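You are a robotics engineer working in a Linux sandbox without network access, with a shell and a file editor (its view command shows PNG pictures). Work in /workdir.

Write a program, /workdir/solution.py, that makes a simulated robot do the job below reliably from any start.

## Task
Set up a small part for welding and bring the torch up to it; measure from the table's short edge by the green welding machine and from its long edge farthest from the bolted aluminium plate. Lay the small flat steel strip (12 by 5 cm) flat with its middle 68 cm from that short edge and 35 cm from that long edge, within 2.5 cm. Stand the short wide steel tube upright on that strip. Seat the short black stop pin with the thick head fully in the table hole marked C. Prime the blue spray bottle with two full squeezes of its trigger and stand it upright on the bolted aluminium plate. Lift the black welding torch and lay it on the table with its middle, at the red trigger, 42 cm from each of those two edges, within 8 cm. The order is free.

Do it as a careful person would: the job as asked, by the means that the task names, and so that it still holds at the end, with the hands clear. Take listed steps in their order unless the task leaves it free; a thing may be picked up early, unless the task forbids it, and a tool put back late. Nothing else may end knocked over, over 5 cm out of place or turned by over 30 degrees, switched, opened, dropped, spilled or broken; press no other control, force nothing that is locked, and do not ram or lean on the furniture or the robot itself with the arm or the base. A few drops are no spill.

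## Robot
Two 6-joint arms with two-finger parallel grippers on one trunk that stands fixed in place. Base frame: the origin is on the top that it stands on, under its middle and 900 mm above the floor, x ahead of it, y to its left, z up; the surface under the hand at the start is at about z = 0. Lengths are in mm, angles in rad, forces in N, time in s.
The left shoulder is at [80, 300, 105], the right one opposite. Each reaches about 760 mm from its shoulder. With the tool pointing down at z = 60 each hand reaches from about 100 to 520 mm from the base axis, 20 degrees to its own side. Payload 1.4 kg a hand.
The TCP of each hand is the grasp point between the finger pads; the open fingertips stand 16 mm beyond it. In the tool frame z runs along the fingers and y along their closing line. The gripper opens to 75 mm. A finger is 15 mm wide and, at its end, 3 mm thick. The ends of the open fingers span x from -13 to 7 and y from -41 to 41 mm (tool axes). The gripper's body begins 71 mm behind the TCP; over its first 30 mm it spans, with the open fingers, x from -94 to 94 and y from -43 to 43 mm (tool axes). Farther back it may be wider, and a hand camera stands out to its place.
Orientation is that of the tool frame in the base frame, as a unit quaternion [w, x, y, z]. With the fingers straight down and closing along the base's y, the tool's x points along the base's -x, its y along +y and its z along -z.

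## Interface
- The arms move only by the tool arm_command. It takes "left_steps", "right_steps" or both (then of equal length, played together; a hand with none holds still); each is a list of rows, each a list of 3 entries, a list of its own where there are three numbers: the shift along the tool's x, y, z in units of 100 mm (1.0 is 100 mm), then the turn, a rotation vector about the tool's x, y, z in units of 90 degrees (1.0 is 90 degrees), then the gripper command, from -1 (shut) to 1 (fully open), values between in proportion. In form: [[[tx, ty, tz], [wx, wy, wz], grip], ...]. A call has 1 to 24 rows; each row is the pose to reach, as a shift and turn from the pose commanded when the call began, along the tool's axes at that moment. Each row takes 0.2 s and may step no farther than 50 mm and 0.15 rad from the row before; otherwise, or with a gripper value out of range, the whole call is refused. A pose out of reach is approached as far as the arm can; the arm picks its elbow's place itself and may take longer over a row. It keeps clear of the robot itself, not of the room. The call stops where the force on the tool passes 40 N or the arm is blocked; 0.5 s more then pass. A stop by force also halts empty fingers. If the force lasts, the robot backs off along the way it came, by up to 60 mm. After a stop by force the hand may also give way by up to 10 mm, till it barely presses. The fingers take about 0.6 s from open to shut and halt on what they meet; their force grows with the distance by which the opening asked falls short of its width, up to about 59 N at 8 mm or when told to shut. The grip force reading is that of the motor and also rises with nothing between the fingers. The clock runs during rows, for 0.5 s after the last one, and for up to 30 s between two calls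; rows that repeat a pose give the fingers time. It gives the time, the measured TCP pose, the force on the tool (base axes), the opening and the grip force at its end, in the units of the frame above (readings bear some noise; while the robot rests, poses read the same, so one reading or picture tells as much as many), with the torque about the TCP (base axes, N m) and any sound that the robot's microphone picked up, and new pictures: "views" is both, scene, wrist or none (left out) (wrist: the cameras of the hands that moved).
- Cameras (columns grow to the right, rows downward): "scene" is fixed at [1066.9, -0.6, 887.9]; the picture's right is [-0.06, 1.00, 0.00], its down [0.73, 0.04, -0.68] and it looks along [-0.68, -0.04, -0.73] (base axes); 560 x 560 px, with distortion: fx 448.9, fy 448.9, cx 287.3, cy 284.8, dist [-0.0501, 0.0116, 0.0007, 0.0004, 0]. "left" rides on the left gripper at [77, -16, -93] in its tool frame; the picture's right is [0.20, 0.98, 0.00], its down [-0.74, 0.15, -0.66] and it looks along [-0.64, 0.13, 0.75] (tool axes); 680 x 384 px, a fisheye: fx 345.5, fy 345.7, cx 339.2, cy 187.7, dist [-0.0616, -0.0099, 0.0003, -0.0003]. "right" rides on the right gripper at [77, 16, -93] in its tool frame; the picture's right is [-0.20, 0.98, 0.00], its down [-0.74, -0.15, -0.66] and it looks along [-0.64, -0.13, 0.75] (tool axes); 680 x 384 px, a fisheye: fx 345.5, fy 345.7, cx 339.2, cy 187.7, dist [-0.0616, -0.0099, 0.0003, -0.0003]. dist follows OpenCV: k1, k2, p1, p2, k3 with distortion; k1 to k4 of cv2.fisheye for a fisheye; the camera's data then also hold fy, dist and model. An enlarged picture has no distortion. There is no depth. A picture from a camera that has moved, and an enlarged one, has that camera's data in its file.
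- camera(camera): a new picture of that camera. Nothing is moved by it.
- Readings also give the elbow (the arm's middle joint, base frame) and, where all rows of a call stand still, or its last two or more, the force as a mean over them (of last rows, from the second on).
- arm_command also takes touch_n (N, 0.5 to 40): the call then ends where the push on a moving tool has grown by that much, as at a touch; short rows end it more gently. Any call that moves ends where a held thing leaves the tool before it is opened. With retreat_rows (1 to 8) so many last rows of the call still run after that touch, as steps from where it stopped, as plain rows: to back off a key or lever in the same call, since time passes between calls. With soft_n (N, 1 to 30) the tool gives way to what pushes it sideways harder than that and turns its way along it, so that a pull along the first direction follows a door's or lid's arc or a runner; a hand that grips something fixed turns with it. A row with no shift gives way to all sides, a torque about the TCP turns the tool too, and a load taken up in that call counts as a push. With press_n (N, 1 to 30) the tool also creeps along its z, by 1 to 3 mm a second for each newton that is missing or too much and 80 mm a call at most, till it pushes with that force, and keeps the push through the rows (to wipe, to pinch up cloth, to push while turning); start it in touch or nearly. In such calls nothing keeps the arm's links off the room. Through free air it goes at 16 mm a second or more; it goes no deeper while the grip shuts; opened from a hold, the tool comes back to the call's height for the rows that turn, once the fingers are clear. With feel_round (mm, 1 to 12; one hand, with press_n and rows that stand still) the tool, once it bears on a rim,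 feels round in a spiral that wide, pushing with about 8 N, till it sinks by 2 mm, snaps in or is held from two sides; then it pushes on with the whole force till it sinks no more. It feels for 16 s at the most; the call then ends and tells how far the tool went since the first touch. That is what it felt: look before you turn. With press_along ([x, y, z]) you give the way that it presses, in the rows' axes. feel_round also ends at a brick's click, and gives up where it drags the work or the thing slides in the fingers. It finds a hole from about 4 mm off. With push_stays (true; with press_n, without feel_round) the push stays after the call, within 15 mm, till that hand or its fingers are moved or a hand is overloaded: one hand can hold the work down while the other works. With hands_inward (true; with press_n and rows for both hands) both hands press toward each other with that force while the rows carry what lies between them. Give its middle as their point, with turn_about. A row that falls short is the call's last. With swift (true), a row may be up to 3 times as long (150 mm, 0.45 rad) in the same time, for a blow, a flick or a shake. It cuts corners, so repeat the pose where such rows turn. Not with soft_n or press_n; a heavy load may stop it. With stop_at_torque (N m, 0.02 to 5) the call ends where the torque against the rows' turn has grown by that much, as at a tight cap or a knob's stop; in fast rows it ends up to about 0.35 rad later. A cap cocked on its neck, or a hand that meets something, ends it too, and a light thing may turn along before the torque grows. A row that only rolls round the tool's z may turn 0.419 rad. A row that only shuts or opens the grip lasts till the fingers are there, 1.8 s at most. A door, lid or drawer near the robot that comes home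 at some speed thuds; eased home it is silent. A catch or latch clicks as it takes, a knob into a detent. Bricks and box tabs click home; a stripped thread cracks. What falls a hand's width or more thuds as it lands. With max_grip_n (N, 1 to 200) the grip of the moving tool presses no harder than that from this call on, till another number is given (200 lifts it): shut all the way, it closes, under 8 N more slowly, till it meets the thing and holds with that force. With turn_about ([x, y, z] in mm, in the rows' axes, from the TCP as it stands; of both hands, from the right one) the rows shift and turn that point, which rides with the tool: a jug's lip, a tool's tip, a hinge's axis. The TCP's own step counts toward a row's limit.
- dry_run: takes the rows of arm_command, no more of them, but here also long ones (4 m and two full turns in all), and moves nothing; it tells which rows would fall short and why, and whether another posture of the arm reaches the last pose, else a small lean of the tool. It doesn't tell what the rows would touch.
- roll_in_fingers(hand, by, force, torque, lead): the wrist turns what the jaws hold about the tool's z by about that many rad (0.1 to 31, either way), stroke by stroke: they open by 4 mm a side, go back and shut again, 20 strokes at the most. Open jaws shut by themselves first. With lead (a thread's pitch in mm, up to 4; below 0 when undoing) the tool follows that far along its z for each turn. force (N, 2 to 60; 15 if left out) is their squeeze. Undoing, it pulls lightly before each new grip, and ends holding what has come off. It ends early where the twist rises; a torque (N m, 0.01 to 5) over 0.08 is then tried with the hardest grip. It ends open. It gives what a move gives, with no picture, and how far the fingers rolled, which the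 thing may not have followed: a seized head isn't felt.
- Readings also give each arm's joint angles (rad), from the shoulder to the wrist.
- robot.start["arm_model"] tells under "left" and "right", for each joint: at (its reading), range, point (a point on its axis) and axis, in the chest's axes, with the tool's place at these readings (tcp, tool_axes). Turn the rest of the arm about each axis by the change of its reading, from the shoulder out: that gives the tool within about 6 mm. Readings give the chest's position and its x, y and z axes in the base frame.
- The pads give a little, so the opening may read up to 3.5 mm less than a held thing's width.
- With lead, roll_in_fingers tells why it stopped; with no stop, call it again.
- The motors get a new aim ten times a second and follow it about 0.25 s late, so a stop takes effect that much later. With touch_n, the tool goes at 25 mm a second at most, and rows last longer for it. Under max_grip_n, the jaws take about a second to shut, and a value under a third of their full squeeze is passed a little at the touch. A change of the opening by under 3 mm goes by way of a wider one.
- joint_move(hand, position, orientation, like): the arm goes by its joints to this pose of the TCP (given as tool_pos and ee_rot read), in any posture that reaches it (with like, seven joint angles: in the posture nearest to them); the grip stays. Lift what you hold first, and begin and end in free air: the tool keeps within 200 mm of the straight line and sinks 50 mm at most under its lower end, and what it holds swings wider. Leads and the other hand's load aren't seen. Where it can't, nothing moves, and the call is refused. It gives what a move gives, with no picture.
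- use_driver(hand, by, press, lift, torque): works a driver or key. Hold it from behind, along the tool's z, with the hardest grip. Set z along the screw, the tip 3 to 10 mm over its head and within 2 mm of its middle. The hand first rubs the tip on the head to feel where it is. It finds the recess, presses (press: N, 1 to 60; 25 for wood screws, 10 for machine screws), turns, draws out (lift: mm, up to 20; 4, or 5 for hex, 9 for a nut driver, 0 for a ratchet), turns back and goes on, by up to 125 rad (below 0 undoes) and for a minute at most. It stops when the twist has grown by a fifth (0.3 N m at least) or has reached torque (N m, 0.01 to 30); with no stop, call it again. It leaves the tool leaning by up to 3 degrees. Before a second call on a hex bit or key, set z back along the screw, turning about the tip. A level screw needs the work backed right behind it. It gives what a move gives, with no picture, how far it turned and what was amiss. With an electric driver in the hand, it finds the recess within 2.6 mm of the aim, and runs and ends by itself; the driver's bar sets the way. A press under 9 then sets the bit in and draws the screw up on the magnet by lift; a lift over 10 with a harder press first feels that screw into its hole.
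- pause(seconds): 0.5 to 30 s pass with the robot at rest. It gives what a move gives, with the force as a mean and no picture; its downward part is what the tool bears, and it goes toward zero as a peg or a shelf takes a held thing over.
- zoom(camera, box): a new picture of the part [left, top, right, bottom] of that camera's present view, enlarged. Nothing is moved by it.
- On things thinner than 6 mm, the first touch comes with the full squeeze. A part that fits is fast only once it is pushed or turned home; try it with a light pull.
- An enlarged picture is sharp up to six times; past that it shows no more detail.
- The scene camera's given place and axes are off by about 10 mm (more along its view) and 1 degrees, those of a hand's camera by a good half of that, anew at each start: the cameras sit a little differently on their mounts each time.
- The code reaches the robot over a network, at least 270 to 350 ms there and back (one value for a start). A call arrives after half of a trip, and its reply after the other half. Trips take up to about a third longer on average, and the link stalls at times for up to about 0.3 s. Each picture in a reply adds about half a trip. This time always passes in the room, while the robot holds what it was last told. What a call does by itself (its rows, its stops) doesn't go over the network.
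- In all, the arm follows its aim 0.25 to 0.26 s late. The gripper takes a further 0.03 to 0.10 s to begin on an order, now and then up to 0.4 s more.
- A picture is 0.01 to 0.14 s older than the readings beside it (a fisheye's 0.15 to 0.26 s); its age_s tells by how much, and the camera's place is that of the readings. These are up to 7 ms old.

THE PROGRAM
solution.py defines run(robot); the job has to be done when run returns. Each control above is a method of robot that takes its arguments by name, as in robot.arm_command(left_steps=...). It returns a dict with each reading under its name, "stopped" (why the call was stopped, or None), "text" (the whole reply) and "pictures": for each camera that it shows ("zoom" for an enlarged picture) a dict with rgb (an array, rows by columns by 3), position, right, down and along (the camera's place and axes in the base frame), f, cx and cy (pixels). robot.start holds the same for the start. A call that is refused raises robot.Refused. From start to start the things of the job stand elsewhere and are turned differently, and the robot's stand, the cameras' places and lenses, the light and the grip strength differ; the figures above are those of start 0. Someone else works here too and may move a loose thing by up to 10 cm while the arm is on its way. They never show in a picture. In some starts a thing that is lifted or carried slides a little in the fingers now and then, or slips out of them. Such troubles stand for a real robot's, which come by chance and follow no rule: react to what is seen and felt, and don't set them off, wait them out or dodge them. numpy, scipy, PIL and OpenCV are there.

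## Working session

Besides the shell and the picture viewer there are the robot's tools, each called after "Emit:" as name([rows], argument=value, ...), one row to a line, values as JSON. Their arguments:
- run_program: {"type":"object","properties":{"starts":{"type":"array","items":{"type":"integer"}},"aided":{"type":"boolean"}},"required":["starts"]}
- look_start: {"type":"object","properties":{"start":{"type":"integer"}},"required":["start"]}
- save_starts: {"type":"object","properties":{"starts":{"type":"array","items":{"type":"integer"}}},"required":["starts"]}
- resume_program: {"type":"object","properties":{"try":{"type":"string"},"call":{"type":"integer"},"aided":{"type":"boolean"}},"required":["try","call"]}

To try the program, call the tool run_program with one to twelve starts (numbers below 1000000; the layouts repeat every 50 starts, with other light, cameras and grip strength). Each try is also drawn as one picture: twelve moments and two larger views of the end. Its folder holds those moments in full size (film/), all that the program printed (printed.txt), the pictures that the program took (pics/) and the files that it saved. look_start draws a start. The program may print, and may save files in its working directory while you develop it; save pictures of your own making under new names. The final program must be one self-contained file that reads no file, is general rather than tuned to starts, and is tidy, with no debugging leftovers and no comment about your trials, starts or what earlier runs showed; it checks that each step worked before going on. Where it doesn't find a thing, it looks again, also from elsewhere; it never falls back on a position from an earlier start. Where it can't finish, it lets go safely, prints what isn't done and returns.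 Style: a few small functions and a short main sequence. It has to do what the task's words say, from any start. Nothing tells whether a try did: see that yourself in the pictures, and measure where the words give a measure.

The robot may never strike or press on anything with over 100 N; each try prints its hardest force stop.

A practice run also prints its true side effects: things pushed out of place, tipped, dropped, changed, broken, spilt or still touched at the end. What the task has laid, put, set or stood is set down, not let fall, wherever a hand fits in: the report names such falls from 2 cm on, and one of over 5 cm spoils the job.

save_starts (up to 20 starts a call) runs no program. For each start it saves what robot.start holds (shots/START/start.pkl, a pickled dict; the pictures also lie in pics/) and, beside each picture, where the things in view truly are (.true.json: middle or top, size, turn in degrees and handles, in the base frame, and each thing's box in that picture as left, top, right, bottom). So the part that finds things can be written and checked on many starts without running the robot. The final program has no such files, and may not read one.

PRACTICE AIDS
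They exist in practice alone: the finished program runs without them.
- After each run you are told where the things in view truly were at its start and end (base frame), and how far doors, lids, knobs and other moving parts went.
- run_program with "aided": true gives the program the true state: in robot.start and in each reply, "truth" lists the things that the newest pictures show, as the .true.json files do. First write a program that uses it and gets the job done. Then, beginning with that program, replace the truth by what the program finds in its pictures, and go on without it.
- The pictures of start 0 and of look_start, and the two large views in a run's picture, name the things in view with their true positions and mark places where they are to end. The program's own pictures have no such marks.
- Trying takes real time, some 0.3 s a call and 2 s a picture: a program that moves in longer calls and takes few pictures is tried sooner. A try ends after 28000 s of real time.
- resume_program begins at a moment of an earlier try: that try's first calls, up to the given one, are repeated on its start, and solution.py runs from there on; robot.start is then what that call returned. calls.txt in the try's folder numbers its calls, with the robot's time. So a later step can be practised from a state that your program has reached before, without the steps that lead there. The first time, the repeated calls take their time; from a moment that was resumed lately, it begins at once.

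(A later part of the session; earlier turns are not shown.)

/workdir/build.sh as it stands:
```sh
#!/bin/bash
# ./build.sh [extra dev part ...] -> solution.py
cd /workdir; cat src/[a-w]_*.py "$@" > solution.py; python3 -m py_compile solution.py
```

View /workdir/runs/041_start40/film.png

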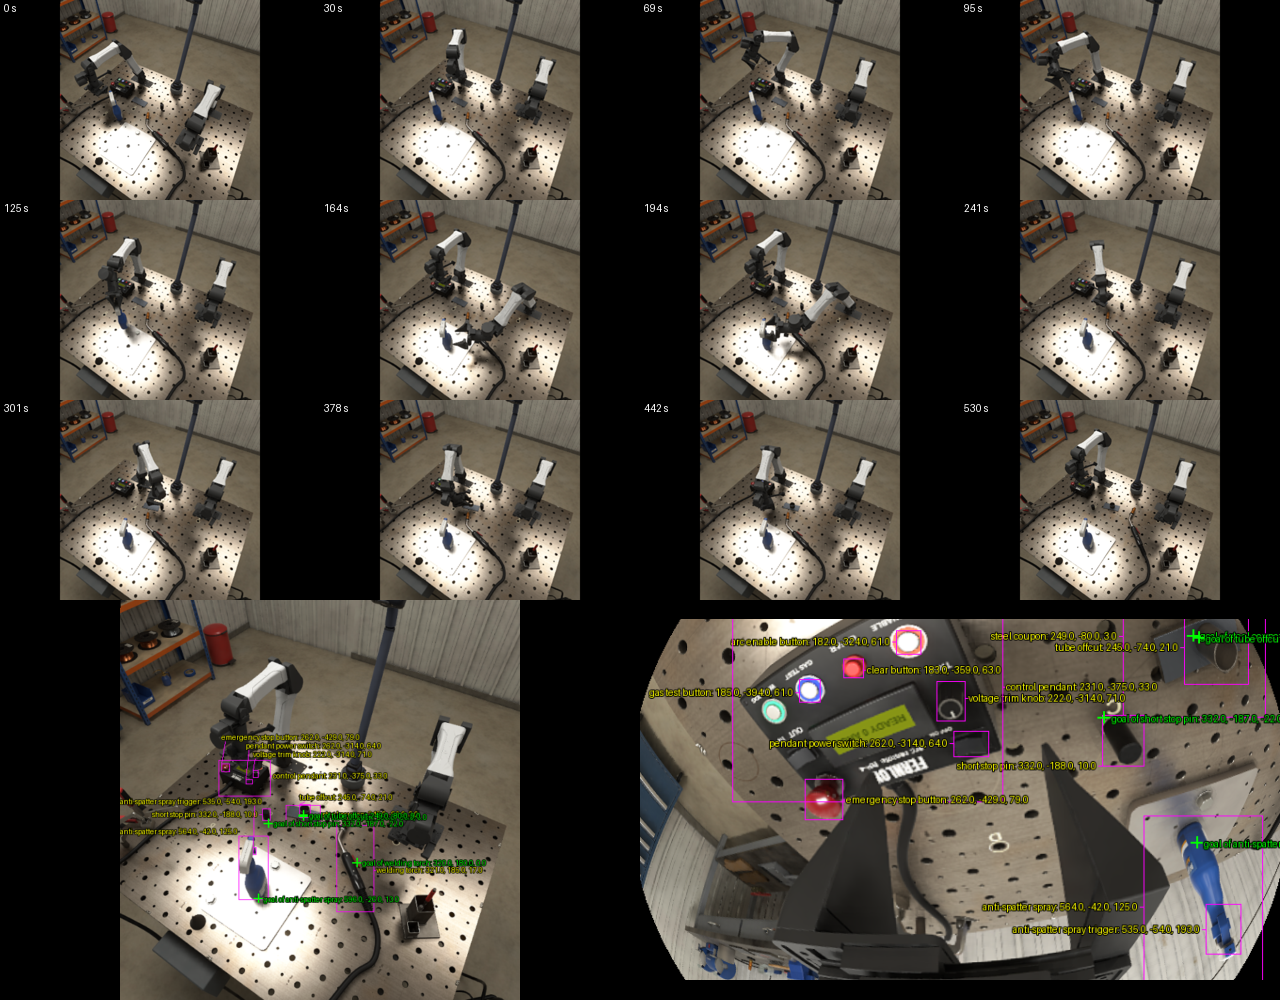

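```bash
cd /workdir && for s in 40 43 47 42; do echo "== $s"; awk '{printf "%s:%s:%s ", $1,$2,substr($4,1,3)} END{print ""}' runs/041_start$s/calls.txt; done; cat src/x_debug.py src/y_run.py | head -170
```

```text
== 40
1:3.5:zoo 2:4.2:zoo 3:4.8:zoo 4:5.3:cam 5:6.6:cam 6:17.2:arm 7:19.6:arm 8:21.6:arm 9:21.9:zoo 10:22.6:zoo 11:23.1:zoo 12:23.6:cam 13:25.2:cam 14:29.8:arm 15:30.2:cam 16:33.9:arm 17:34.3:cam 18:37.9:arm 19:41.4:arm 20:41.8:cam 21:45.6:arm 22:46.1:cam 23:49.9:arm 24:69.2:arm 25:69.6:cam 26:75.1:arm 27:79.0:arm 28:79.5:cam 29:84.7:arm 30:85.7:dry 31:89.7:arm 32:90.1:cam 33:95.3:arm 34:97.9:arm 35:98.3:cam 36:99.7:zoo 37:102.3:arm 38:103.4:arm 39:104.5:arm 40:105.6:arm 41:106.7:arm 42:107.1:cam 43:108.4:zoo 44:111.1:arm 45:112.2:arm 46:113.3:arm 47:113.7:cam 48:114.8:zoo 49:116.7:arm 50:118.6:arm 51:119.0:cam 52:120.3:zoo 53:125.4:arm 54:128.0:arm 55:128.4:cam 56:129.3:zoo 57:132.8:arm 58:133.9:arm 59:137.0:arm 60:138.6:arm 61:140.7:arm 62:141.9:arm 63:142.3:cam 64:143.2:zoo 65:152.1:arm 66:155.2:arm 67:158.4:arm 68:158.8:cam 69:164.4:arm 70:164.8:cam 71:165.7:zoo 72:167.3:arm 73:168.4:arm 74:173.6:arm 75:174.0:cam 76:180.2:arm 77:180.6:cam 78:181.3:zoo 79:183.6:arm 80:184.8:arm 81:185.9:arm 82:187.1:arm 83:187.5:cam 84:188.2:zoo 85:190.8:arm 86:191.9:arm 87:192.4:cam 88:193.1:zoo 89:194.5:arm 90:195.7:arm 91:197.0:arm 92:198.8:arm 93:199.9:arm 94:201.6:arm 95:202.0:cam 96:202.6:zoo 97:204.2:arm 98:205.3:arm 99:207.0:arm 100:208.1:arm 101:209.8:arm 102:210.2:cam 103:211.0:zoo 104:212.5:arm 105:214.6:arm 106:215.7:arm 107:216.2:cam 108:216.9:zoo 109:220.8:arm 110:223.8:arm 111:224.3:dry 112:229.1:arm 113:229.4:cam 114:230.6:zoo 115:231.9:arm 116:233.8:arm 117:234.9:arm 118:236.0:arm 119:236.3:cam 120:237.3:zoo 121:239.9:arm 122:241.0:arm 123:241.5:cam 124:242.4:zoo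 125:244.4:arm 126:246.3:arm 127:246.7:cam 128:247.6:zoo 129:249.7:arm 130:251.7:arm 131:253.1:arm 132:254.3:arm 133:255.6:arm 134:256.0:zoo 135:256.5:zoo 136:257.1:zoo 137:257.7:cam 138:258.6:cam 139:265.5:arm 140:265.9:zoo 141:266.4:zoo 142:267.0:zoo 143:267.6:cam 144:268.9:cam 145:273.8:arm 146:274.2:cam 147:277.7:arm 148:278.1:cam 149:281.7:arm 150:285.6:arm 151:286.0:cam 152:289.9:arm 153:290.2:cam 154:293.7:arm 155:295.4:dry 156:300.8:arm 157:301.3:cam 158:302.4:zoo 159:304.0:arm 160:305.9:arm 161:306.3:cam 162:307.3:zoo 163:309.9:arm 164:310.3:cam 165:311.1:zoo 166:312.4:arm 167:314.2:arm 168:316.2:arm 169:316.6:cam 170:317.5:zoo 171:318.9:arm 172:319.3:cam 173:320.4:zoo 174:321.9:arm 175:325.0:arm 176:326.4:arm 177:328.5:arm 178:329.9:arm 179:330.3:cam 180:331.5:zoo 181:336.8:arm 182:337.4:dry 183:339.9:arm 184:342.4:arm 185:342.8:cam 186:344.1:zoo 187:347.5:arm 188:349.5:arm 189:350.6:arm 190:351.0:cam 191:352.1:zoo 192:356.5:arm 193:357.7:arm 194:358.1:cam 195:359.1:zoo 196:362.5:arm 197:364.1:arm 198:366.0:arm 199:366.3:cam 200:367.6:zoo 201:373.5:arm 202:378.2:arm 203:378.5:cam 204:379.6:zoo 205:381.9:arm 206:383.1:arm 207:386.3:arm 208:387.6:arm 209:389.7:arm 210:390.9:arm 211:391.3:cam 212:392.5:zoo 213:395.0:arm 214:397.7:arm 215:398.2:dry 216:398.6:dry 217:402.1:arm 218:402.5:cam 219:403.8:zoo 220:405.3:arm 221:407.1:arm 222:408.4:arm 223:408.8:cam 224:409.9:zoo 225:412.6:arm 226:413.6:arm 227:414.0:cam 228:414.9:zoo 229:417.0:arm 230:418.9:arm 231:419.2:cam 232:420.4:zoo 233:422.8:arm 234:425.8:arm 235:426.2:cam 236:427.4:zoo 237:428.9:arm 238:430.0:arm 239:431.1:arm 240:432.2:arm 241:432.7:cam 242:433.7:zoo 243:435.8:arm 244:436.9:arm 245:439.2:arm 246:442.1:arm 247:443.5:arm 248:445.6:arm 249:447.1:arm 250:447.6:cam 251:448.9:zoo 252:451.6:arm 253:452.0:dry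 254:456.3:arm 255:456.7:cam 256:457.7:zoo 257:459.2:arm 258:461.1:arm 259:462.4:arm 260:462.8:cam 261:463.8:zoo 262:466.4:arm 263:467.6:arm 264:468.0:cam 265:468.8:zoo 266:470.1:arm 267:471.5:arm 268:473.8:arm 269:474.2:cam 270:475.2:zoo 271:479.1:arm 272:480.9:arm 273:481.4:cam 274:482.3:zoo 275:484.9:arm 276:486.0:arm 277:487.1:arm 278:488.2:arm 279:491.3:arm 280:492.8:arm 281:494.9:arm 282:496.2:arm 283:496.7:cam 284:497.8:zoo 285:501.4:arm 286:501.9:zoo 287:502.5:zoo 288:503.1:zoo 289:503.7:cam 290:505.2:cam 291:510.2:arm 292:510.6:cam 293:514.2:arm 294:514.6:cam 295:518.2:arm 296:521.6:arm 297:522.0:cam 298:525.8:arm 299:526.1:cam 300:529.5:arm 
== 43
1:3.5:zoo 2:4.1:zoo 3:4.8:zoo 4:5.4:cam 5:6.7:cam 6:14.5:arm 7:16.2:arm 8:18.1:arm 9:20.0:arm 10:22.1:arm 11:22.4:zoo 12:23.0:zoo 13:23.6:zoo 14:24.1:cam 15:25.6:cam 16:32.8:arm 17:33.2:cam 18:36.8:arm 19:37.3:cam 20:41.0:arm 21:44.3:arm 22:44.7:cam 23:48.2:arm 24:48.6:cam 25:52.8:arm 26:75.0:arm 27:75.4:cam 28:80.8:arm 29:84.7:arm 30:85.0:cam 31:90.4:arm 32:91.3:dry 33:94.5:arm 34:96.4:arm 35:96.8:cam 36:100.1:arm 37:104.4:arm 38:106.4:arm 39:106.8:cam 40:108.2:zoo 41:110.6:arm 42:111.7:arm 43:112.1:cam 44:113.3:zoo 45:115.9:arm 46:117.0:arm 47:117.3:cam 48:118.4:zoo 49:119.9:arm 50:121.0:arm 51:122.5:arm 52:124.4:arm 53:124.8:cam 54:126.3:zoo 55:130.0:arm 56:131.4:arm 57:132.5:arm 58:133.8:arm 59:134.2:zoo 60:134.8:zoo 61:135.3:zoo 62:135.8:cam 63:137.1:cam 64:155.5:arm 65:159.4:arm 66:161.1:arm 67:161.5:zoo 68:162.1:zoo 69:162.7:zoo 70:163.4:cam 71:164.8:cam 72:169.6:arm 73:169.9:cam 74:173.7:arm 75:174.0:cam 76:177.6:arm 77:180.7:arm 78:181.2:cam 79:184.8:arm 80:185.2:cam 81:188.9:arm 82:198.8:dry 83:202.8:arm 84:203.2:cam 85:207.4:arm 86:210.1:arm 87:210.5:cam 88:211.9:zoo 89:214.2:arm 90:214.6:cam 91:215.8:zoo 92:218.7:arm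 93:219.7:arm 94:220.2:cam 95:221.4:zoo 96:222.8:arm 97:223.9:arm 98:225.4:arm 99:227.3:arm 100:227.6:cam 101:229.1:zoo 102:233.3:arm 103:237.6:arm 104:239.1:arm 105:239.5:cam 106:240.4:zoo 107:243.7:arm 108:244.9:arm 109:245.9:arm 110:247.0:arm 111:250.1:arm 112:251.6:arm 113:253.8:arm 114:254.8:arm 115:255.2:cam 116:256.2:zoo 117:260.9:arm 118:266.8:arm 119:268.7:arm 120:269.1:cam 121:274.4:arm 122:274.8:cam 123:275.5:zoo 124:277.7:arm 125:278.8:arm 126:279.2:cam 127:280.0:zoo 128:282.8:arm 129:283.9:arm 130:284.4:cam 131:285.0:zoo 132:286.6:arm 133:288.4:arm 134:289.4:arm 135:291.1:arm 136:291.5:cam 137:292.1:zoo 138:293.6:arm 139:294.9:arm 140:296.1:arm 141:297.9:arm 142:299.0:arm 143:300.6:arm 144:301.0:cam 145:301.7:zoo 146:303.2:arm 147:305.4:arm 148:306.4:arm 149:306.8:cam 150:307.4:zoo 151:312.7:arm 152:315.2:arm 153:315.7:dry 154:320.4:arm 155:320.8:cam 156:321.8:zoo 157:323.6:arm 158:325.5:arm 159:326.6:arm 160:327.0:cam 161:328.0:zoo 162:330.6:arm 163:331.7:arm 164:332.3:cam 165:333.2:zoo 166:335.3:arm 167:337.2:arm 168:337.6:cam 169:338.5:zoo 170:340.3:arm 171:342.1:arm 172:342.6:cam 173:343.4:zoo 174:345.0:arm 175:348.1:arm 176:349.4:arm 177:351.5:arm 178:352.8:arm 179:353.3:cam 180:354.3:zoo 181:360.0:arm 182:360.5:dry 183:363.0:arm 184:364.6:arm 185:365.0:cam 186:366.1:zoo 187:367.6:arm 188:369.8:arm 189:370.8:arm 190:371.2:cam 191:372.1:zoo 192:374.7:arm 193:375.1:cam 194:376.0:zoo 195:378.1:arm 196:380.1:arm 197:380.6:cam 198:381.6:zoo 199:385.1:arm 200:385.5:cam 201:386.5:zoo 202:388.8:arm 203:389.9:arm 204:393.0:arm 205:394.3:arm 206:396.4:arm 207:397.5:arm 208:397.9:cam 209:399.1:zoo 210:402.3:arm 211:402.7:zoo 212:403.2:zoo 213:403.8:zoo 214:404.4:cam 215:405.7:cam 216:410.2:arm 217:410.6:cam 218:413.9:arm 219:414.4:cam 220:418.1:arm 221:420.1:arm 222:422.8:arm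 223:423.2:cam 224:426.9:arm 225:427.3:cam 226:430.6:arm 227:434.8:dry 228:435.1:dry 229:438.7:arm 230:439.1:cam 231:440.2:zoo 232:441.7:arm 233:443.6:arm 234:444.7:arm 235:445.2:cam 236:446.3:zoo 237:448.9:arm 238:449.3:cam 239:450.2:zoo 240:451.9:arm 241:453.8:arm 242:454.3:cam 243:455.3:zoo 244:457.7:arm 245:460.7:arm 246:461.1:cam 247:462.2:zoo 248:463.8:arm 249:464.9:arm 250:466.0:arm 251:467.2:arm 252:467.6:cam 253:468.5:zoo 254:469.8:arm 255:472.1:arm 256:475.0:arm 257:476.3:arm 258:478.4:arm 259:479.6:arm 260:480.0:cam 261:481.2:zoo 262:483.7:arm 263:484.1:dry 264:487.0:arm 265:489.9:arm 266:490.3:cam 267:491.3:zoo 268:492.6:arm 269:494.7:arm 270:495.9:arm 271:496.2:cam 272:497.4:zoo 273:500.1:arm 274:501.1:arm 275:502.3:arm 276:503.4:arm 277:503.8:cam 278:504.6:zoo 279:506.0:arm 280:507.2:arm 281:508.5:arm 282:510.8:arm 283:511.3:cam 284:512.3:zoo 285:515.3:arm 286:517.3:arm 287:517.7:cam 288:518.6:zoo 289:521.4:arm 290:522.7:arm 291:523.7:arm 292:524.9:arm 293:528.0:arm 294:529.2:arm 295:531.3:arm 296:532.4:arm 297:532.8:cam 298:534.0:zoo 299:536.6:arm 300:538.7:arm 301:539.1:zoo 302:539.8:zoo 303:540.3:zoo 304:541.0:cam 305:542.4:cam 306:547.2:arm 307:547.5:cam 308:551.0:arm 309:551.4:cam 310:555.5:arm 311:559.0:arm 312:559.4:cam 313:563.3:arm 314:563.7:cam 315:567.3:arm 
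== 47
1:3.6:zoo 2:4.1:zoo 3:4.7:zoo 4:5.3:cam 5:6.6:cam 6:13.9:arm 7:16.2:arm 8:17.7:arm 9:18.1:zoo 10:18.6:zoo 11:19.2:zoo 12:19.8:cam 13:21.2:cam 14:25.9:arm 15:26.3:cam 16:30.2:arm 17:30.6:cam 18:34.1:arm 19:36.7:arm 20:38.6:arm 21:39.0:cam 22:43.0:arm 23:43.3:cam 24:46.8:arm 25:69.0:arm 26:69.3:cam 27:74.9:arm 28:79.0:arm 29:79.4:cam 30:84.7:arm 31:85.6:dry 32:89.9:arm 33:90.3:cam 34:96.0:arm 35:96.3:cam 36:97.3:zoo 37:99.6:arm 38:100.7:arm 39:101.0:cam 40:101.8:zoo 41:104.4:arm 42:105.5:arm 43:105.9:cam 44:106.6:zoo 45:108.0:arm 46:109.5:arm 47:111.3:arm 48:111.7:cam 49:112.5:zoo 50:118.3:arm 51:121.5:arm 52:121.9:cam 53:122.8:zoo 54:126.3:arm 55:127.4:arm 56:130.5:arm 57:131.9:arm 58:134.0:arm 59:135.0:arm 60:135.4:cam 61:136.2:zoo 62:140.8:arm 63:144.1:arm 64:146.9:arm 65:147.3:cam 66:153.6:arm 67:154.0:cam 68:154.8:zoo 69:157.1:arm 70:158.2:arm 71:158.6:cam 72:159.2:zoo 73:161.8:arm 74:162.2:cam 75:162.8:zoo 76:164.2:arm 77:165.5:arm 78:167.2:arm 79:168.2:arm 80:169.9:arm 81:170.3:cam 82:171.0:zoo 83:172.4:arm 84:173.5:arm 85:174.8:arm 86:176.7:arm 87:177.7:arm 88:179.4:arm 89:179.8:cam 90:180.4:zoo 91:182.8:arm 92:183.9:arm 93:184.3:cam 94:184.9:zoo 95:190.7:arm 96:191.2:dry 97:191.6:dry 98:194.8:arm 99:197.4:arm 100:197.8:cam 101:198.9:zoo 102:200.2:arm 103:202.1:arm 104:203.2:arm 105:203.5:cam 106:204.5:zoo 107:207.0:arm 108:207.4:cam 109:208.2:zoo 110:210.2:arm 111:212.1:arm 112:212.4:cam 113:213.3:zoo 114:216.4:arm 115:217.9:arm 116:218.9:arm 117:220.2:arm 118:220.5:zoo 119:221.1:zoo 120:221.7:zoo 121:222.2:cam 122:223.2:cam 123:227.5:arm 124:230.9:arm 125:231.3:zoo 126:231.8:zoo 127:232.4:zoo 128:232.9:cam 129:234.3:cam 130:239.1:arm 131:239.5:cam 132:243.1:arm 133:243.5:cam 134:247.3:arm 135:250.0:arm 136:251.9:arm 137:252.3:cam 138:255.4:arm 139:255.8:cam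 140:259.4:arm 141:262.2:dry 142:267.9:arm 143:268.2:cam 144:269.3:zoo 145:270.8:arm 146:272.7:arm 147:273.8:arm 148:274.1:cam 149:275.1:zoo 150:277.6:arm 151:278.7:arm 152:279.1:cam 153:279.9:zoo 154:282.1:arm 155:284.0:arm 156:284.4:cam 157:285.4:zoo 158:287.0:arm 159:288.9:arm 160:289.2:cam 161:290.1:zoo 162:291.6:arm 163:294.7:arm 164:296.8:arm 165:298.9:arm 166:300.1:arm 167:300.5:cam 168:301.5:zoo 169:307.1:arm 170:307.6:dry 171:310.6:arm 172:311.0:cam 173:312.1:zoo 174:313.6:arm 175:315.6:arm 176:316.7:arm 177:317.0:cam 178:318.0:zoo 179:320.6:arm 180:321.7:arm 181:322.7:arm 182:323.1:cam 183:324.0:zoo 184:326.0:arm 185:327.8:arm 186:328.2:cam 187:329.1:zoo 188:332.7:arm 189:333.1:cam 190:334.0:zoo 191:336.5:arm 192:337.7:arm 193:340.7:arm 194:342.8:arm 195:344.9:arm 196:346.1:arm 197:346.5:cam 198:347.5:zoo 199:350.8:arm 200:351.4:dry 201:355.2:arm 202:355.5:cam 203:356.7:zoo 204:358.2:arm 205:360.2:arm 206:361.3:arm 207:362.3:arm 208:362.7:cam 209:363.8:zoo 210:366.4:arm 211:367.4:arm 212:367.8:cam 213:368.7:zoo 214:370.2:arm 215:372.0:arm 216:372.4:cam 217:373.5:zoo 218:375.9:arm 219:378.8:arm 220:379.1:cam 221:380.2:zoo 222:382.4:arm 223:383.4:arm 224:384.5:arm 225:385.6:arm 226:385.9:cam 227:386.9:zoo 228:389.1:arm 229:390.1:arm 230:391.2:arm 231:392.3:arm 232:394.6:arm 233:397.4:arm 234:399.5:arm 235:401.6:arm 236:402.9:arm 237:403.2:cam 238:404.3:zoo 239:407.0:arm 240:407.4:dry 241:411.6:arm 242:411.9:cam 243:412.9:zoo 244:414.2:arm 245:416.2:arm 246:417.2:arm 247:417.6:cam 248:418.4:zoo 249:421.0:arm 250:422.1:arm 251:422.4:cam 252:423.2:zoo 253:424.8:arm 254:427.1:arm 255:427.4:cam 256:428.3:zoo 257:431.7:arm 258:433.3:arm 259:433.7:cam 260:434.5:zoo 261:437.1:arm 262:438.2:arm 263:439.3:arm 264:440.3:arm 265:443.4:arm 266:444.6:arm 267:446.7:arm 268:448.0:arm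 269:448.3:cam 270:449.3:zoo 271:451.5:arm 272:453.8:arm 273:454.1:zoo 274:454.7:zoo 275:455.3:zoo 276:455.8:cam 277:457.1:cam 278:461.6:arm 279:461.9:cam 280:465.4:arm 281:465.8:cam 282:469.4:arm 283:473.1:arm 284:473.4:cam 285:477.1:arm 286:477.4:cam 287:481.2:arm 
== 42
1:3.5:zoo 2:4.1:zoo 3:4.6:zoo 4:5.0:cam 5:6.4:cam 6:14.1:arm 7:15.5:arm 8:18.4:arm 9:20.6:arm 10:20.9:zoo 11:21.4:zoo 12:21.9:zoo 13:22.4:cam 14:24.0:cam 15:28.9:arm 16:29.2:cam 17:32.7:arm 18:33.0:cam 19:36.7:arm 20:39.3:arm 21:40.9:arm 22:41.2:cam 23:44.5:arm 24:44.8:cam 25:48.4:arm 26:73.5:arm 27:73.8:cam 28:79.0:arm 29:82.8:arm 30:83.2:cam 31:86.9:arm 32:89.0:arm 33:89.9:dry 34:95.1:arm 35:95.4:cam 36:101.4:arm 37:101.7:cam 38:102.5:zoo 39:104.7:arm 40:106.1:arm 41:106.4:cam 42:107.1:zoo 43:109.7:arm 44:110.7:arm 45:111.8:arm 46:112.1:cam 47:112.8:zoo 48:114.1:arm 49:115.5:arm 50:117.4:arm 51:117.7:cam 52:118.5:zoo 53:123.5:arm 54:126.1:arm 55:126.5:cam 56:127.3:zoo 57:130.7:arm 58:131.8:arm 59:134.8:arm 60:137.1:arm 61:139.1:arm 62:140.1:arm 63:140.4:cam 64:141.2:zoo 65:145.6:arm 66:148.5:arm 67:152.6:arm 68:152.9:cam 69:157.2:arm 70:159.7:arm 71:160.0:cam 72:160.8:zoo 73:163.1:arm 74:164.1:arm 75:165.2:arm 76:165.5:cam 77:166.1:zoo 78:168.7:arm 79:169.7:arm 80:170.7:arm 81:171.8:arm 82:172.1:cam 83:172.7:zoo 84:174.0:arm 85:175.1:arm 86:176.1:arm 87:177.1:arm 88:178.7:arm 89:179.8:arm 90:181.4:arm 91:181.7:cam 92:182.3:zoo 93:183.8:arm 94:184.8:arm 95:186.0:arm 96:187.9:arm 97:189.0:arm 98:190.6:arm 99:190.9:cam 100:191.5:zoo 101:192.8:arm 102:193.9:arm 103:194.9:arm 104:196.9:arm 105:198.0:arm 106:198.3:cam 107:198.9:zoo 108:203.6:arm 109:207.4:arm 110:207.8:dry 111:212.6:arm 112:212.9:cam 113:214.0:zoo 114:215.2:arm 115:217.1:arm 116:218.2:arm 117:218.5:cam 118:219.4:zoo 119:221.9:arm 120:222.2:cam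 121:223.1:zoo 122:225.1:arm 123:226.9:arm 124:227.2:cam 125:228.1:zoo 126:230.3:arm 127:232.2:arm 128:232.5:cam 129:233.3:zoo 130:234.8:arm 131:237.8:arm 132:239.0:arm 133:241.0:arm 134:242.3:arm 135:242.6:cam 136:243.6:zoo 137:249.2:arm 138:249.7:dry 139:252.3:arm 140:252.7:cam 141:253.7:zoo 142:255.2:arm 143:257.2:arm 144:257.5:cam 145:258.4:zoo 146:261.0:arm 147:262.0:arm 148:262.3:cam 149:263.2:zoo 150:264.6:arm 151:266.4:arm 152:266.8:cam 153:267.6:zoo 154:271.1:arm 155:271.4:cam 156:272.3:zoo 157:274.7:arm 158:275.7:arm 159:278.7:arm 160:280.0:arm 161:282.0:arm 162:283.2:arm 163:283.6:cam 164:284.7:zoo 165:287.6:arm 166:287.9:zoo 167:288.4:zoo 168:288.9:zoo 169:289.4:cam 170:290.7:cam 171:295.6:arm 172:295.9:cam 173:299.5:arm 174:299.8:cam 175:303.6:arm 176:305.7:arm 177:308.3:arm 178:308.6:cam 179:312.5:arm 180:312.9:cam 181:316.4:arm 182:320.7:dry 183:323.9:arm 184:324.2:cam 185:325.4:zoo 186:326.9:arm 187:328.7:arm 188:329.7:arm 189:330.0:cam 190:331.1:zoo 191:333.6:arm 192:333.9:cam 193:334.9:zoo 194:336.5:arm 195:338.4:arm 196:338.7:cam 197:339.8:zoo 198:342.4:arm 199:345.0:arm 200:345.3:cam 201:346.4:zoo 202:348.7:arm 203:349.7:arm 204:350.7:arm 205:351.0:cam 206:352.0:zoo 207:354.2:arm 208:355.4:arm 209:356.4:arm 210:358.6:arm 211:359.6:arm 212:360.6:arm 213:361.7:arm 214:362.0:cam 215:362.9:zoo 216:364.9:arm 217:366.0:arm 218:367.0:arm 219:368.0:arm 220:370.3:arm 221:371.3:arm 222:372.3:arm 223:373.4:arm 224:375.6:arm 225:376.6:arm 226:377.7:arm 227:378.7:arm 228:379.7:arm 229:381.9:arm 230:383.0:arm 231:384.0:arm 232:385.0:arm 233:386.1:arm 234:388.3:arm 235:389.3:arm 236:390.4:arm 237:392.7:arm 238:393.7:arm 239:394.7:arm 240:395.8:arm 241:396.8:arm 242:397.1:cam 243:398.0:zoo 244:400.2:arm 245:401.2:arm 246:403.4:arm 247:404.5:arm 248:405.5:arm 249:406.5:arm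 250:407.6:arm 251:407.9:cam 252:408.8:zoo 253:412.0:arm 254:413.1:arm 255:414.1:arm 256:415.1:arm 257:416.1:arm 258:418.4:arm 259:421.2:arm 260:422.4:arm 261:424.4:arm 262:425.7:arm 263:426.0:cam 264:426.9:zoo 265:429.4:arm 266:429.7:dry 267:432.3:arm 268:435.1:arm 269:435.5:cam 270:436.4:zoo 271:437.7:arm 272:439.7:arm 273:440.7:arm 274:441.0:cam 275:441.8:zoo 276:444.4:arm 277:445.4:arm 278:445.7:cam 279:446.5:zoo 280:448.7:arm 281:450.9:arm 282:451.2:cam 283:452.1:zoo 284:455.7:arm 285:457.3:arm 286:457.6:cam 287:458.4:zoo 288:461.0:arm 289:462.0:arm 290:463.0:arm 291:464.1:arm 292:467.1:arm 293:468.5:arm 294:470.6:arm 295:471.6:arm 296:471.9:cam 297:472.9:zoo 298:475.8:arm 299:477.8:arm 300:478.1:zoo 301:478.6:zoo 302:479.1:zoo 303:479.6:cam 304:480.9:cam 305:485.3:arm 306:485.7:cam 307:489.2:arm 308:489.5:cam 309:492.9:arm 310:495.6:arm 311:497.4:arm 312:497.7:cam 313:501.0:arm 314:501.3:cam 315:505.3:arm 


# ================= development only
import pickle, time, traceback, functools
np.set_printoptions(precision=1, suppress=True, linewidth=200)
NAMES = dict(strip='steel coupon', tube='tube offcut', pin='short stop pin', bottle='anti-spatter spray', torch='welding torch', pendant='control pendant', plate='aluminium adapter plate')
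class D: was = set(); truth = {}; fresh = {}; n = 0; log = []; last = None; cell = None; G = np.eye(4); t = 0; where = []
def gd(a, b):
    g = gap(a, b); return np.r_[g[:3], np.degrees(g[3:])]
def watch(robot):
    def take(r):
        D.fresh = {t['name']: t for t in r.get('truth') or []}
        for short, name in NAMES.items():
            if name in D.fresh and name in D.truth and 'centre' in D.fresh[name]:
                d = np.subtract(D.fresh[name]['centre'], D.truth[name]['centre']); held = D.cell and any(h.load and h.load.name == short for h in D.cell.hands)
                if length(d) > 7 and not held and short not in D.was: print('#%d MOVED' % D.n, short, d, 'tilt', D.fresh[name].get('tilt'), D.where)
                D.was.add(short) if held else D.was.discard(short)
        D.truth.update(D.fresh); D.last = r; D.t = r.get('t', D.t)
    take(robot.start)
    for name in ('arm_command', 'camera', 'zoom', 'pause', 'dry_run'):
        def call(_f=getattr(robot, name), _name=name, **kw):
            r = _f(**kw); D.n += 1; take(r)
            for c, p in (r.get('pictures') or {}).items(): p['call'] = D.n
            if _name == 'dry_run' and 'short' in r['text']: print('   #%d dry:' % D.n, r['text'][:130])
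            if _name == 'arm_command':
                if r['stopped'] or any('out of reach' in k for k in r): print('   #%d stop:' % D.n, str(r['stopped'])[:70], [(k, r[k]) for k in r if 'reach' in k])
                for k in r:
                    if 'sound' in k or 'heard' in k or 'feel' in k or 'felt' in k: print('   #%d' % D.n, k, r[k])
            return r
        setattr(robot, name, call)
def true_pose(name):
    t = D.truth.get(NAMES[name])
    if not t: return None
    c = np.array(t.get('centre', t.get('top'))); yaw = np.radians(t['yaw'])
    if name == 'strip': F = upright(c[0], c[1], c[2] - 3, yaw + np.pi / 2)
    if name == 'tube': F = upright(c[0], c[1], c[2] - 15)
    if name == 'pin': F = upright(c[0], c[1], c[2] - 32)
    if name == 'bottle': F = upright(c[0], c[1], c[2] - 112.5, yaw + np.pi) @ pose((-8.5, 0, 0))
    if name == 'torch': F = upright(c[0], c[1], c[2] - 17, yaw + np.radians(135)) @ upright(-64.4, 31.6, 0, -0.014)
    if name == 'pendant': F = upright(c[0] - 11, c[1], 0, yaw + np.pi / 2)
    if name == 'plate': F = upright(c[0] - 10, c[1] - 9, 0)
    return D.G @ F
def off(thing, frame=None):
    T = true_pose(thing.name); frame = thing.pose if frame is None else frame
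    if T is None or frame is None: return 'no truth'
    y = (yaw_of(frame) - yaw_of(T) + thing.period / 2) % thing.period - thing.period / 2 if thing.period else 0
    return '%s yaw %.1f tilt %s%s' % (carry(frame, thing.middle) - carry(T, thing.middle), np.degrees(y), D.truth[NAMES[thing.name]].get('tilt'), '' if NAMES[thing.name] in D.fresh else ' (old)')
def anchor(cell):
    D.cell = cell
    if 'welding table' in D.truth:
        C = np.array([331.8, -187.4 + D.truth['welding table']['top'][1] + 10, 0])
        nodes = [PITCH * np.array([i, j, 0]) for i in range(-20, 20) for j in range(-20, 20) if (i + j) % 2 == 0]
        D.G = pose(min(nodes, key=lambda n: length(n - C - cell.origin)) - C); D.dy = C[1] + 187.4
        print('origin error', cell.origin - D.G[:3, 3])
def after(owner, name, say):
    f = getattr(owner, name) if isinstance(owner, type) else owner[name]
    @functools.wraps(f)
    def g(*a, **k):
        D.where.append(name)
        try: r = f(*a, **k)
        finally: D.where.pop()
        say(r, *a, **k); return r
    setattr(owner, name, g) if isinstance(owner, type) else owner.__setitem__(name, g)
def keep(view, cell, *a):
    D.views = D.views[-3:] + [view]
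    D.log.append(dict(call=D.n, where=list(D.where), pose=view.pose, cover=cv2.imencode('.png', view.cover.astype(np.uint16))[1], reg=view.doubt is not None, G=D.G, truth=dict(D.truth), fresh=list(D.fresh),
                      hand=getattr(a[0], 'name', None), origin=cell.origin, things={n: t.pose for n, t in cell.things.items()},
                      hands={h.name: dict(tool=h.tool(), opening=h.opening, load=h.load and h.load.name, hold=h.hold, n=len(h.sightings), errors=h.errors, joints=h.joints, foot=h.foot, mount=h.mount) for h in cell.hands}))
    pickle.dump(D.log, open('log.pkl', 'wb'))
after(Cell, 'hand_view', keep); after(Cell, 'scene_view', keep)
def P(*a): print('#%d %.0fs' % (D.n, D.t), *a, flush=True)
def say_grip(r, cell, thing, ends):
    if 'movable_if' in D.where: return
    if r is None: return P('grip', thing.name, 'NONE')
    hand, grip, tool = r; T = thing.pose @ tool; z = T[:3, 2]; m = end_worths(cell, hand, thing, tool, grip.opening, ends, room_at(cell, thing, ends)); end = ends[m.argmax()]
    P('grip', thing.name, hand.name, 'w', grip.width, 'o', grip.opening, 'heading %.0f lean %.2f' % (np.degrees(yaw_of(T[:, [1, 0]]) - np.pi / 2), np.arccos(min(1, -z[2]))),
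      'margin %.0f' % worth(cell, hand, (thing.pose @ grip.skew @ tool)[None], grip.opening)[0], 'end', carry(inv(D.G), end[:3, 3]), '%.0f worth %.0f' % (np.degrees(yaw_of(end)), m.max()))
def say_spot(r, cell, thing, views, *a):
    P(D.where[-1:], thing.name, 'found' if r else 'LOST', '' if thing.pose is None else '%.2f %s%s' % (support(thing, thing.pose, unhidden(cell, thing, views)), off(thing), '' if thing.stands() else ' LYING'), 'searched' * D.searched); D.searched = 0
def say_held(r, cell, hand):
    h = inv(hand.hold); P('held', hand.load.name, hand.opening, '%.2f' % support(hand.load, hand.held(), D.views[-2:]), off(hand.load, hand.held()), 'est tilt %.1f' % np.degrees(np.arccos(min(1, hand.held()[2, 2]))), 'tcp', h[:3, 3])
def say_survey(r, cell, *a):
    P('survey: plate', off(cell.things['plate']), 'C', None if cell.hole_c is None else carry(inv(D.G), cell.hole_c) - (331.8, -187.4 + D.dy, 0), 'welder', cell.welder_side,
      cell.measurable() and carry(inv(D.G), measured(cell, *STRIP_PLACE)) - (250, -80 + D.dy, 0), 'cpu %.0f' % time.process_time())
G_ = globals(); D.searched = 0; D.views = []; D.dy = 0
after(G_, 'choose_grip', say_grip)
after(G_, 'route', lambda r, *a: len(r) > 1 and P('route via', len(r) - 1))
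after(G_, 'search', lambda *a: setattr(D, 'searched', 1))
after(G_, 'spot', say_spot); after(G_, 'locate_held', say_held); after(G_, 'look_over', say_survey); after(G_, 'survey', lambda *a: None)
after(G_, 'take_bearing', lambda r, c, t, h, near, far: P('took bearing', r, gap(near.pose, h.tool() @ nudged(h.mount, h.errors[15:]))[:3]))
for n_ in ('locate', 'put_down', 'learn_near', 'find_welder', 'movable_if'): after(G_, n_, lambda *a, **k: None)
after(G_, 'squeeze', lambda r, *a: P('squeeze')); after(G_, 'stand_free', lambda r, c, b, *a: P('stands free', off(b)))
after(Hand, 'press', lambda r, h, f, *a: P('pressed', f, h.load and carry(inv(D.G), h.held()[:3, 3]), D.last[h.name + '_contact_force']))
after(Hand, 'play', lambda r, h, *a, **k: h.asked == 0 and not h.load and P('shut', h.opening))
def say_look(v, h):
    if 'learn_near' in D.where: P('bearing', v.doubt is not None)
after(Hand, 'look', say_look); after(G_, 'green_share', lambda r, v: P('green %.4f' % r))
after(Cell, '__init__', lambda r, cell, robot: anchor(cell))
real_safe = make_safe
def make_safe(cell):
    import sys
    if not isinstance(sys.exc_info()[1], Failed): traceback.print_exc()
    real_safe(cell)


MOST_ROUNDS = 6
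real_run = run
def run(robot):
    watch(robot)
    try: real_run(robot)
    except Exception: traceback.print_exc()
    P('END cpu %.0f' % time.process_time()); print((' ' * 150 + '\n') * 40)
```

```bash
cd /workdir && ls src && grep -n "^class Hand" -A175 solution.py
```

```text
a_geom.py
b_grid.py
c_kin.py
d_things.py
e_see.py
e_table.py
f_hand.py
g_cell.py
h_plan.py
i_find.py
j_handle.py
k_steps.py
l_run.py
x_debug.py
x_exp.py
y_drop.py
y_exp.py
y_look.py
y_run.py
y_sq.py
y_topple.py
z_dry.py
801:class Hand:
802-    """An arm with its gripper and camera. It learns its own errors from each picture that it registers."""
803-
804-    def __init__(self, robot, name, origin):
805-        self.robot, self.name, self.side = robot, name, 1 if name == "left" else -1
806-        self.foot = origin + FOOT * (1, self.side, 1)
807-        self.lookouts = [tools_at([self.foot + (x, y * self.side, z)], [heading * self.side], [lean])[0]
808-                         for x, y, z, heading, lean in LOOKOUTS]
809-        self.errors, self.sightings, self.open_views = np.zeros(len(ARM_SPREADS)), [], []
810-        self.asked, self.resting = WIDE_OPEN, False
811-        self.load = self.grip = self.hold = None
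812-        self.note(robot.start)
813-        view = View(robot.start["pictures"][name])
814-        self.told_mount = self.mount = inv(self.read) @ view.told
815-        self.learn(view)
816-
817-    def note(self, reply):
818-        self.read = pose(reply[self.name + "_tool_pos"],
819-                         Rotation.from_quat(np.roll(reply[self.name + "_ee_rot"], -1)).as_matrix())
820-        self.joints = joints_for(pose(-FOOT * (1, self.side, 1)) @ self.read)
821-        self.opening = reply[self.name + "_opening"]
822-
823-    def holds(self):
824-        return self.load is not None and self.opening > self.grip.width - 8
825-
826-    def held(self):
827-        """The pose of the load."""
828-        return self.tool() @ self.hold
829-
830-    def true_links(self, joints, errors):
831-        bent = joints + errors[3:9] + errors[9:15] * gravity_torques(links(joints))
832-        return pose(self.foot + errors[:3]) @ links(bent)
833-
834-    def tool(self):
835-        """The true pose of the tool."""
836-        return self.true_links(self.joints, self.errors)[5]
837-
838-    def joints_at(self, tools):
839-        """What the joints read when the tool truly is at these poses."""
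840-        bent = joints_for(pose(-self.foot - self.errors[:3]) @ tools)
841-        return bent - self.errors[3:9] - self.errors[9:15] * gravity_torques(links(bent))
842-
843-    def eased(self, tools):
844-        """The poses, leaned a little outward where the wrist can't bend far enough for them."""
845-        for _ in range(3):
846-            joints = self.joints_at(tools)
847-            lean = np.clip(joints[..., 3] + 0.04 - JOINT_HIGH[3], 0, 0.15)
848-            axis = turn(joints[..., :1] * JOINT_AXES[0]) @ JOINT_AXES[3]
849-            tools = nudged(tools, np.concatenate([0 * axis, -lean[..., None] * axis], -1))
850-        return tools
851-
852-    def learn(self, view):
853-        """Give the view its true pose, from the holes where they show, and improve the arm's model by it."""
854-        if self.opening > WIDE_OPEN - 1 and len(self.open_views) < 8:
855-            self.open_views.append(view)
856-            self.mount = fit_mount(self.open_views, self.told_mount)
857-        view.pose = self.tool() @ nudged(self.mount, self.errors[15:])
858-        if len(register(view, *((3, 20) if len(self.sightings) > 3 else (7.5, 55)))):
859-            self.sightings.append((self.joints, view.pose, 6 * view.doubt))
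860-            self.calibrate()
861-            view.pose = self.tool() @ nudged(self.mount, self.errors[15:])
862-        return view
863-
864-    def calibrate(self):
865-        """Fit the arm's errors to the sightings, above all to the latest and to those from postures like the present one."""
866-        joints, cameras, doubts = (np.array(column) for column in zip(*self.sightings))
867-        age = np.arange(len(joints), 0, -1)
868-        noise = ((1 + 10 * length(joints - self.joints)) * age ** 0.3)[:, None] * np.repeat([0.2, 0.0008], 3)
869-        weights = inv(np.linalg.cholesky(doubts + np.eye(6) * noise[:, None] ** 2))
870-
871-        def misses(amounts):
872-            errors = amounts * ARM_SPREADS
873-            expected = self.true_links(joints, errors)[:, 5] @ nudged(self.mount, errors[15:])
874-            return np.r_[(weights @ gap(expected, cameras)[..., None]).ravel(), amounts]
875-
876-        self.errors = least_squares(misses, self.errors / ARM_SPREADS, loss="soft_l1", f_scale=2).x * ARM_SPREADS
877-
878-    def look(self):
879-        return self.learn(View(self.robot.camera(camera=self.name)["pictures"][self.name]))
880-
881-    def steps(self, tools):
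882-        """What to command, from the pose that is read now, to go through these true poses."""
883-        return inv(links(self.joints)[5]) @ links(self.joints_at(self.eased(tools)))[:, 5]
884-
885-    def rows(self, steps):
886-        grip = 2 * self.asked / WIDE_OPEN - 1
887-        return {self.name + "_steps": [[(step[:3, 3] / 100).tolist(), (turn_of(step[:3, :3]) * 2 / np.pi).tolist(), grip]
888-                                       for step in steps]}
889-
890-    def reaches(self, tools):
891-        """Whether the robot, which keeps clear of itself, would go through these poses once it has got to the first."""
892-        text = self.robot.dry_run(**self.rows(self.steps(np.r_[tools[:1], tools])))["text"]
893-        return "fall short" not in text or "fall short: row 1 (" in text
894-
895-    def play(self, tools, **options):
896-        """Send one call through these true poses, and tell why it stopped early, if it did."""
897-        reply = self.robot.arm_command(**self.rows(paced(self.steps(tools))), **options)
898-        self.note(reply)
899-        self.resting = False
900-        return reply["stopped"] or any("out of reach" in key for key in reply)
901-
902-    def move(self, goal, pace=30.0, **options):
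903-        """Go straight to a pose, by up to pace (mm) a row, easing in and out."""
904-        while True:
905-            change = gap(self.tool(), goal)
906-            rows = int(1.6 * max(length(change[:3]), 300 * length(change[3:])) / pace) + 1
907-            shares = (1 - np.cos(np.linspace(0, np.pi, rows + 1)[1:25])) / 2
908-            stopped = self.play(between(self.tool(), goal, shares), **options)
909-            if stopped or rows <= 24:
910-                return stopped
911-
912-    def settle(self, goal, within=1.0):
913-        """Correct for the joints' give until the tool stands at the pose."""
914-        for _ in range(4):
915-            change = gap(self.tool(), self.eased(goal))
916-            if max(length(change[:3]), 100 * length(change[3:])) < within:
917-                return
918-            if self.move(goal):
919-                raise Failed(f"the {self.name} hand can't get to where it should")
920-
921-    def set_grip(self, opening, force=200, shift=None):
922-        """Move the fingers, with at most this force; the tool may shift meanwhile."""
923-        self.asked = float(np.clip(opening, 0, WIDE_OPEN))
924-        self.play(self.tool()[None] if shift is None else np.array([pose(shift) @ self.tool()] * 4), max_grip_n=force)
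925-
926-    def press(self, force, rows):
927-        """Creep down until the tool pushes with this force."""
928-        tool = self.tool()
929-        self.play(np.array([tool] * rows), press_n=force, press_along=(-tool[2, :3]).tolist())
930-
931-    def balls(self):
932-        """Balls that fill the whole arm as it stands."""
933-        frames = self.true_links(self.joints, self.errors)
934-        hand, (arm, radii) = hand_balls(self.side, self.opening), arm_balls(frames)
935-        upper = np.linspace(frames[0, :3, 3], frames[1, :3, 3], 5)
936-        centres = np.r_[carry(frames[5], hand[:, :3]), arm, upper, at_height(upper[:1], 40)]
937-        return centres, np.r_[hand[:, 3], radii, [52] * 6]
938-
939-    def bodies(self):
940-        """Convex sets of points that cover the arm, for leaving it out of pictures."""
941-        centres, radii = self.balls()
942-        ball = unit(np.array([way for way in product((-1, 0, 1), repeat=3) if any(way)], float))
943-        arm = [centre + 1.25 * radius * ball for centre, radius in zip(centres, radii) if radius > 12]
944-        return arm + self.fingers() + [self.foot + FOOT_PLATE * list(product((-1, 1), (-1, 1), (0, 1)))]
945-
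946-    def fingers(self):
947-        return [carry(self.tool(), finger) for finger in fingers(self.opening, 1.5)]
948-
949-
950-# ---------------------------------------------------------------- the cell and its cameras
951-
952-# The two far corners of the table, from its middle, hold other tools; the arms keep out of them.
953-NO_GO = [block(-5, 460, 220, 0, 260) + (0, 505, 0),
954-         block(105, 460, 250, 0, 135) - (0, 485, 0), block(160, 460, 140, 0, 260) - (0, 540, 0)]
955-
956-
957-def registered_scene(robot):
958-    """The scene camera's view with its true pose, and the holes that it shows."""
959-    picture = robot.start["pictures"]["scene"]
960-    for _ in range(4):
961-        view = View(picture)
962-        nodes = register(view, most_shift=60)
963-        if len(nodes):
964-            return view, nodes
965-        picture = robot.camera(camera="scene")["pictures"]["scene"]
966-    raise Failed("the table's holes are not to be seen")
967-
968-
969-class Cell:
970-    """The robot's hands, the scene camera and what is known of the table."""
971-
972-    def __init__(self, robot):
973-        self.robot, self.things = robot, make_things()
974-        self.scene, nodes = registered_scene(robot)
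975-        self.holes, self.seen = find_table(self.scene, nodes)
976-        shift, ahead = gap(self.scene.told, self.scene.pose)[:3], self.scene.pose[:3, 2]
```

```bash
cd /workdir && cmp solution.py old/solution_final_v2.py && cat > solution.py <<'EOF'
def run(robot):
    print("STOPPED:", robot.start["stopped"])
    print([line for line in robot.start["text"].splitlines() if any(w in line for w in ("right_tool_pos", "right_opening", "right_contact", "sound", "thud", "heard", "reach"))])
EOF
cat solution.py
```

```text
def run(robot):
    print("STOPPED:", robot.start["stopped"])
    print([line for line in robot.start["text"].splitlines() if any(w in line for w in ("right_tool_pos", "right_opening", "right_contact", "sound", "thud", "heard", "reach"))])
```

Emit:
resume_program(try="041_start40", call=130)

```text
start 40: the program ran to its end; ended at 252 s after 0 calls; force stops 0; side effects: none; picture: runs/042_start40/film.png
truly, at the start (base frame, mm): welding torch middle [404.0, 88.0, 17.0], turned 118.0 degrees; welding table top [300.0, -10.0, 0.0], turned -90.0 degrees; short stop pin middle [230.0, 0.0, 32.0], turned -90.0 degrees; fixture hole marked C top [332.0, -187.0, -22.0], turned -90.0 degrees; steel coupon middle [255.0, -185.0, 3.0], turned 0.0 degrees; tube offcut middle [154.0, -249.0, 15.0], turned 179.0 degrees; anti-spatter spray middle [435.0, -244.0, 112.0], turned 52.0 degrees; anti-spatter spray trigger middle [416.0, -268.0, 180.0], turned to -0.0 degrees (shut 0.0, open 20.0); aluminium adapter plate top [596.0, -26.0, 13.0], turned -90.0 degrees; emergency stop button middle [262.0, -429.0, 79.0], slid to 0.0 (shut 0.0, open 5.0); pliers handle middle [420.0, 422.0, 125.0], turned to 0.1 degrees (shut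 0.0, open 24.0); welding pliers middle [390.0, 430.0, 107.0], turned -13.0 degrees; low bench clamp pad middle [509.0, -399.0, 88.0], turned to -0.0 degrees (shut -25.0, open 35.0); jog direction switch middle [227.0, -430.0, 64.0], turned to -12.0 degrees (shut -12.0, open 12.0); pendant power switch middle [262.0, -314.0, 64.0], turned to 12.0 degrees (shut -12.0, open 12.0); steel tool stand middle [403.0, 441.0, 59.0], turned -58.0 degrees
truly, at the end (base frame, mm): welding torch middle [404.0, 88.0, 17.0], turned 118.0 degrees; welding table top [300.0, -10.0, 0.0], turned -90.0 degrees; short stop pin middle [230.0, 0.0, 32.0], turned -90.0 degrees; fixture hole marked C top [332.0, -187.0, -22.0], turned -90.0 degrees; steel coupon middle [249.0, -81.0, 3.0], turned 15.0 degrees; tube offcut middle [154.0, -249.0, 15.0], turned 179.0 degrees; anti-spatter spray middle [564.0, -42.0, 125.0], turned 22.0 degrees; anti-spatter spray trigger middle [535.0, -54.0, 193.0], turned to -0.0 degrees (shut 0.0, open 20.0); aluminium adapter plate top [596.0, -26.0, 13.0], turned -90.0 degrees; torch nozzle middle [337.0, -53.0, 17.0], turned 118.0 degrees; welding pliers middle [390.0, 430.0, 107.0], turned -13.0 degrees; pliers handle middle [420.0, 422.0, 125.0], turned to 0.1 degrees (shut 0.0, open 24.0); pendant power switch middle [262.0, -314.0, 64.0], turned to 12.0 degrees (shut -12.0, open 12.0); voltage trim knob middle [222.0, -314.0, 71.0], turned to -0.0 degrees (shut -90.0, open 90.0); steel tool stand middle [403.0, 441.0, 59.0], turned -58.0 degrees; torch trigger middle [414.0, 91.0, 17.0], turned to -0.0 degrees (shut 0.0, open 9.0)
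truly, parts that move: anti-spatter spray trigger turns from 0 (shut) to 20 (open) degrees: -0 at the start, -0 to 20 on the way, -0 at the end; emergency stop button slides from 0 (shut) to 5 (open) mm: 0 at the start, 0 to 0 on the way, 0 at the end; pliers handle turns from 0 (shut) to 24 (open) degrees: 0.1 at the start, 0.1 to 0.1 on the way, 0.1 at the end; low bench clamp pad turns from -25 (shut) to 35 (open) degrees: -0 at the start, -0 to -0 on the way, -0 at the end; jog direction switch turns from -12 (shut) to 12 (open) degrees: -12 at the start, -12 to -12 on the way, -12 at the end; pendant power switch turns from -12 (shut) to 12 (open) degrees: 12 at the start, 12 to 12 on the way, 12 at the end; voltage trim knob turns from -90 (shut) to 90 (open) degrees: -0 at the start, -0 to -0 on the way, -0 at the end; torch trigger turns from 0 (shut) to 9 (open) degrees: -0 at the start, -0 to -0 on the way, -0 at the end
STOPPED: stopped in row 3 (right hand): the held thing left the tool; the commanded pose is now the measured one
['right_tool_pos: [249.9, -93.0, 46.8]', 'right_contact_force: [0.0, -0.1, 0.3]', 'right_opening: 0.0']
```

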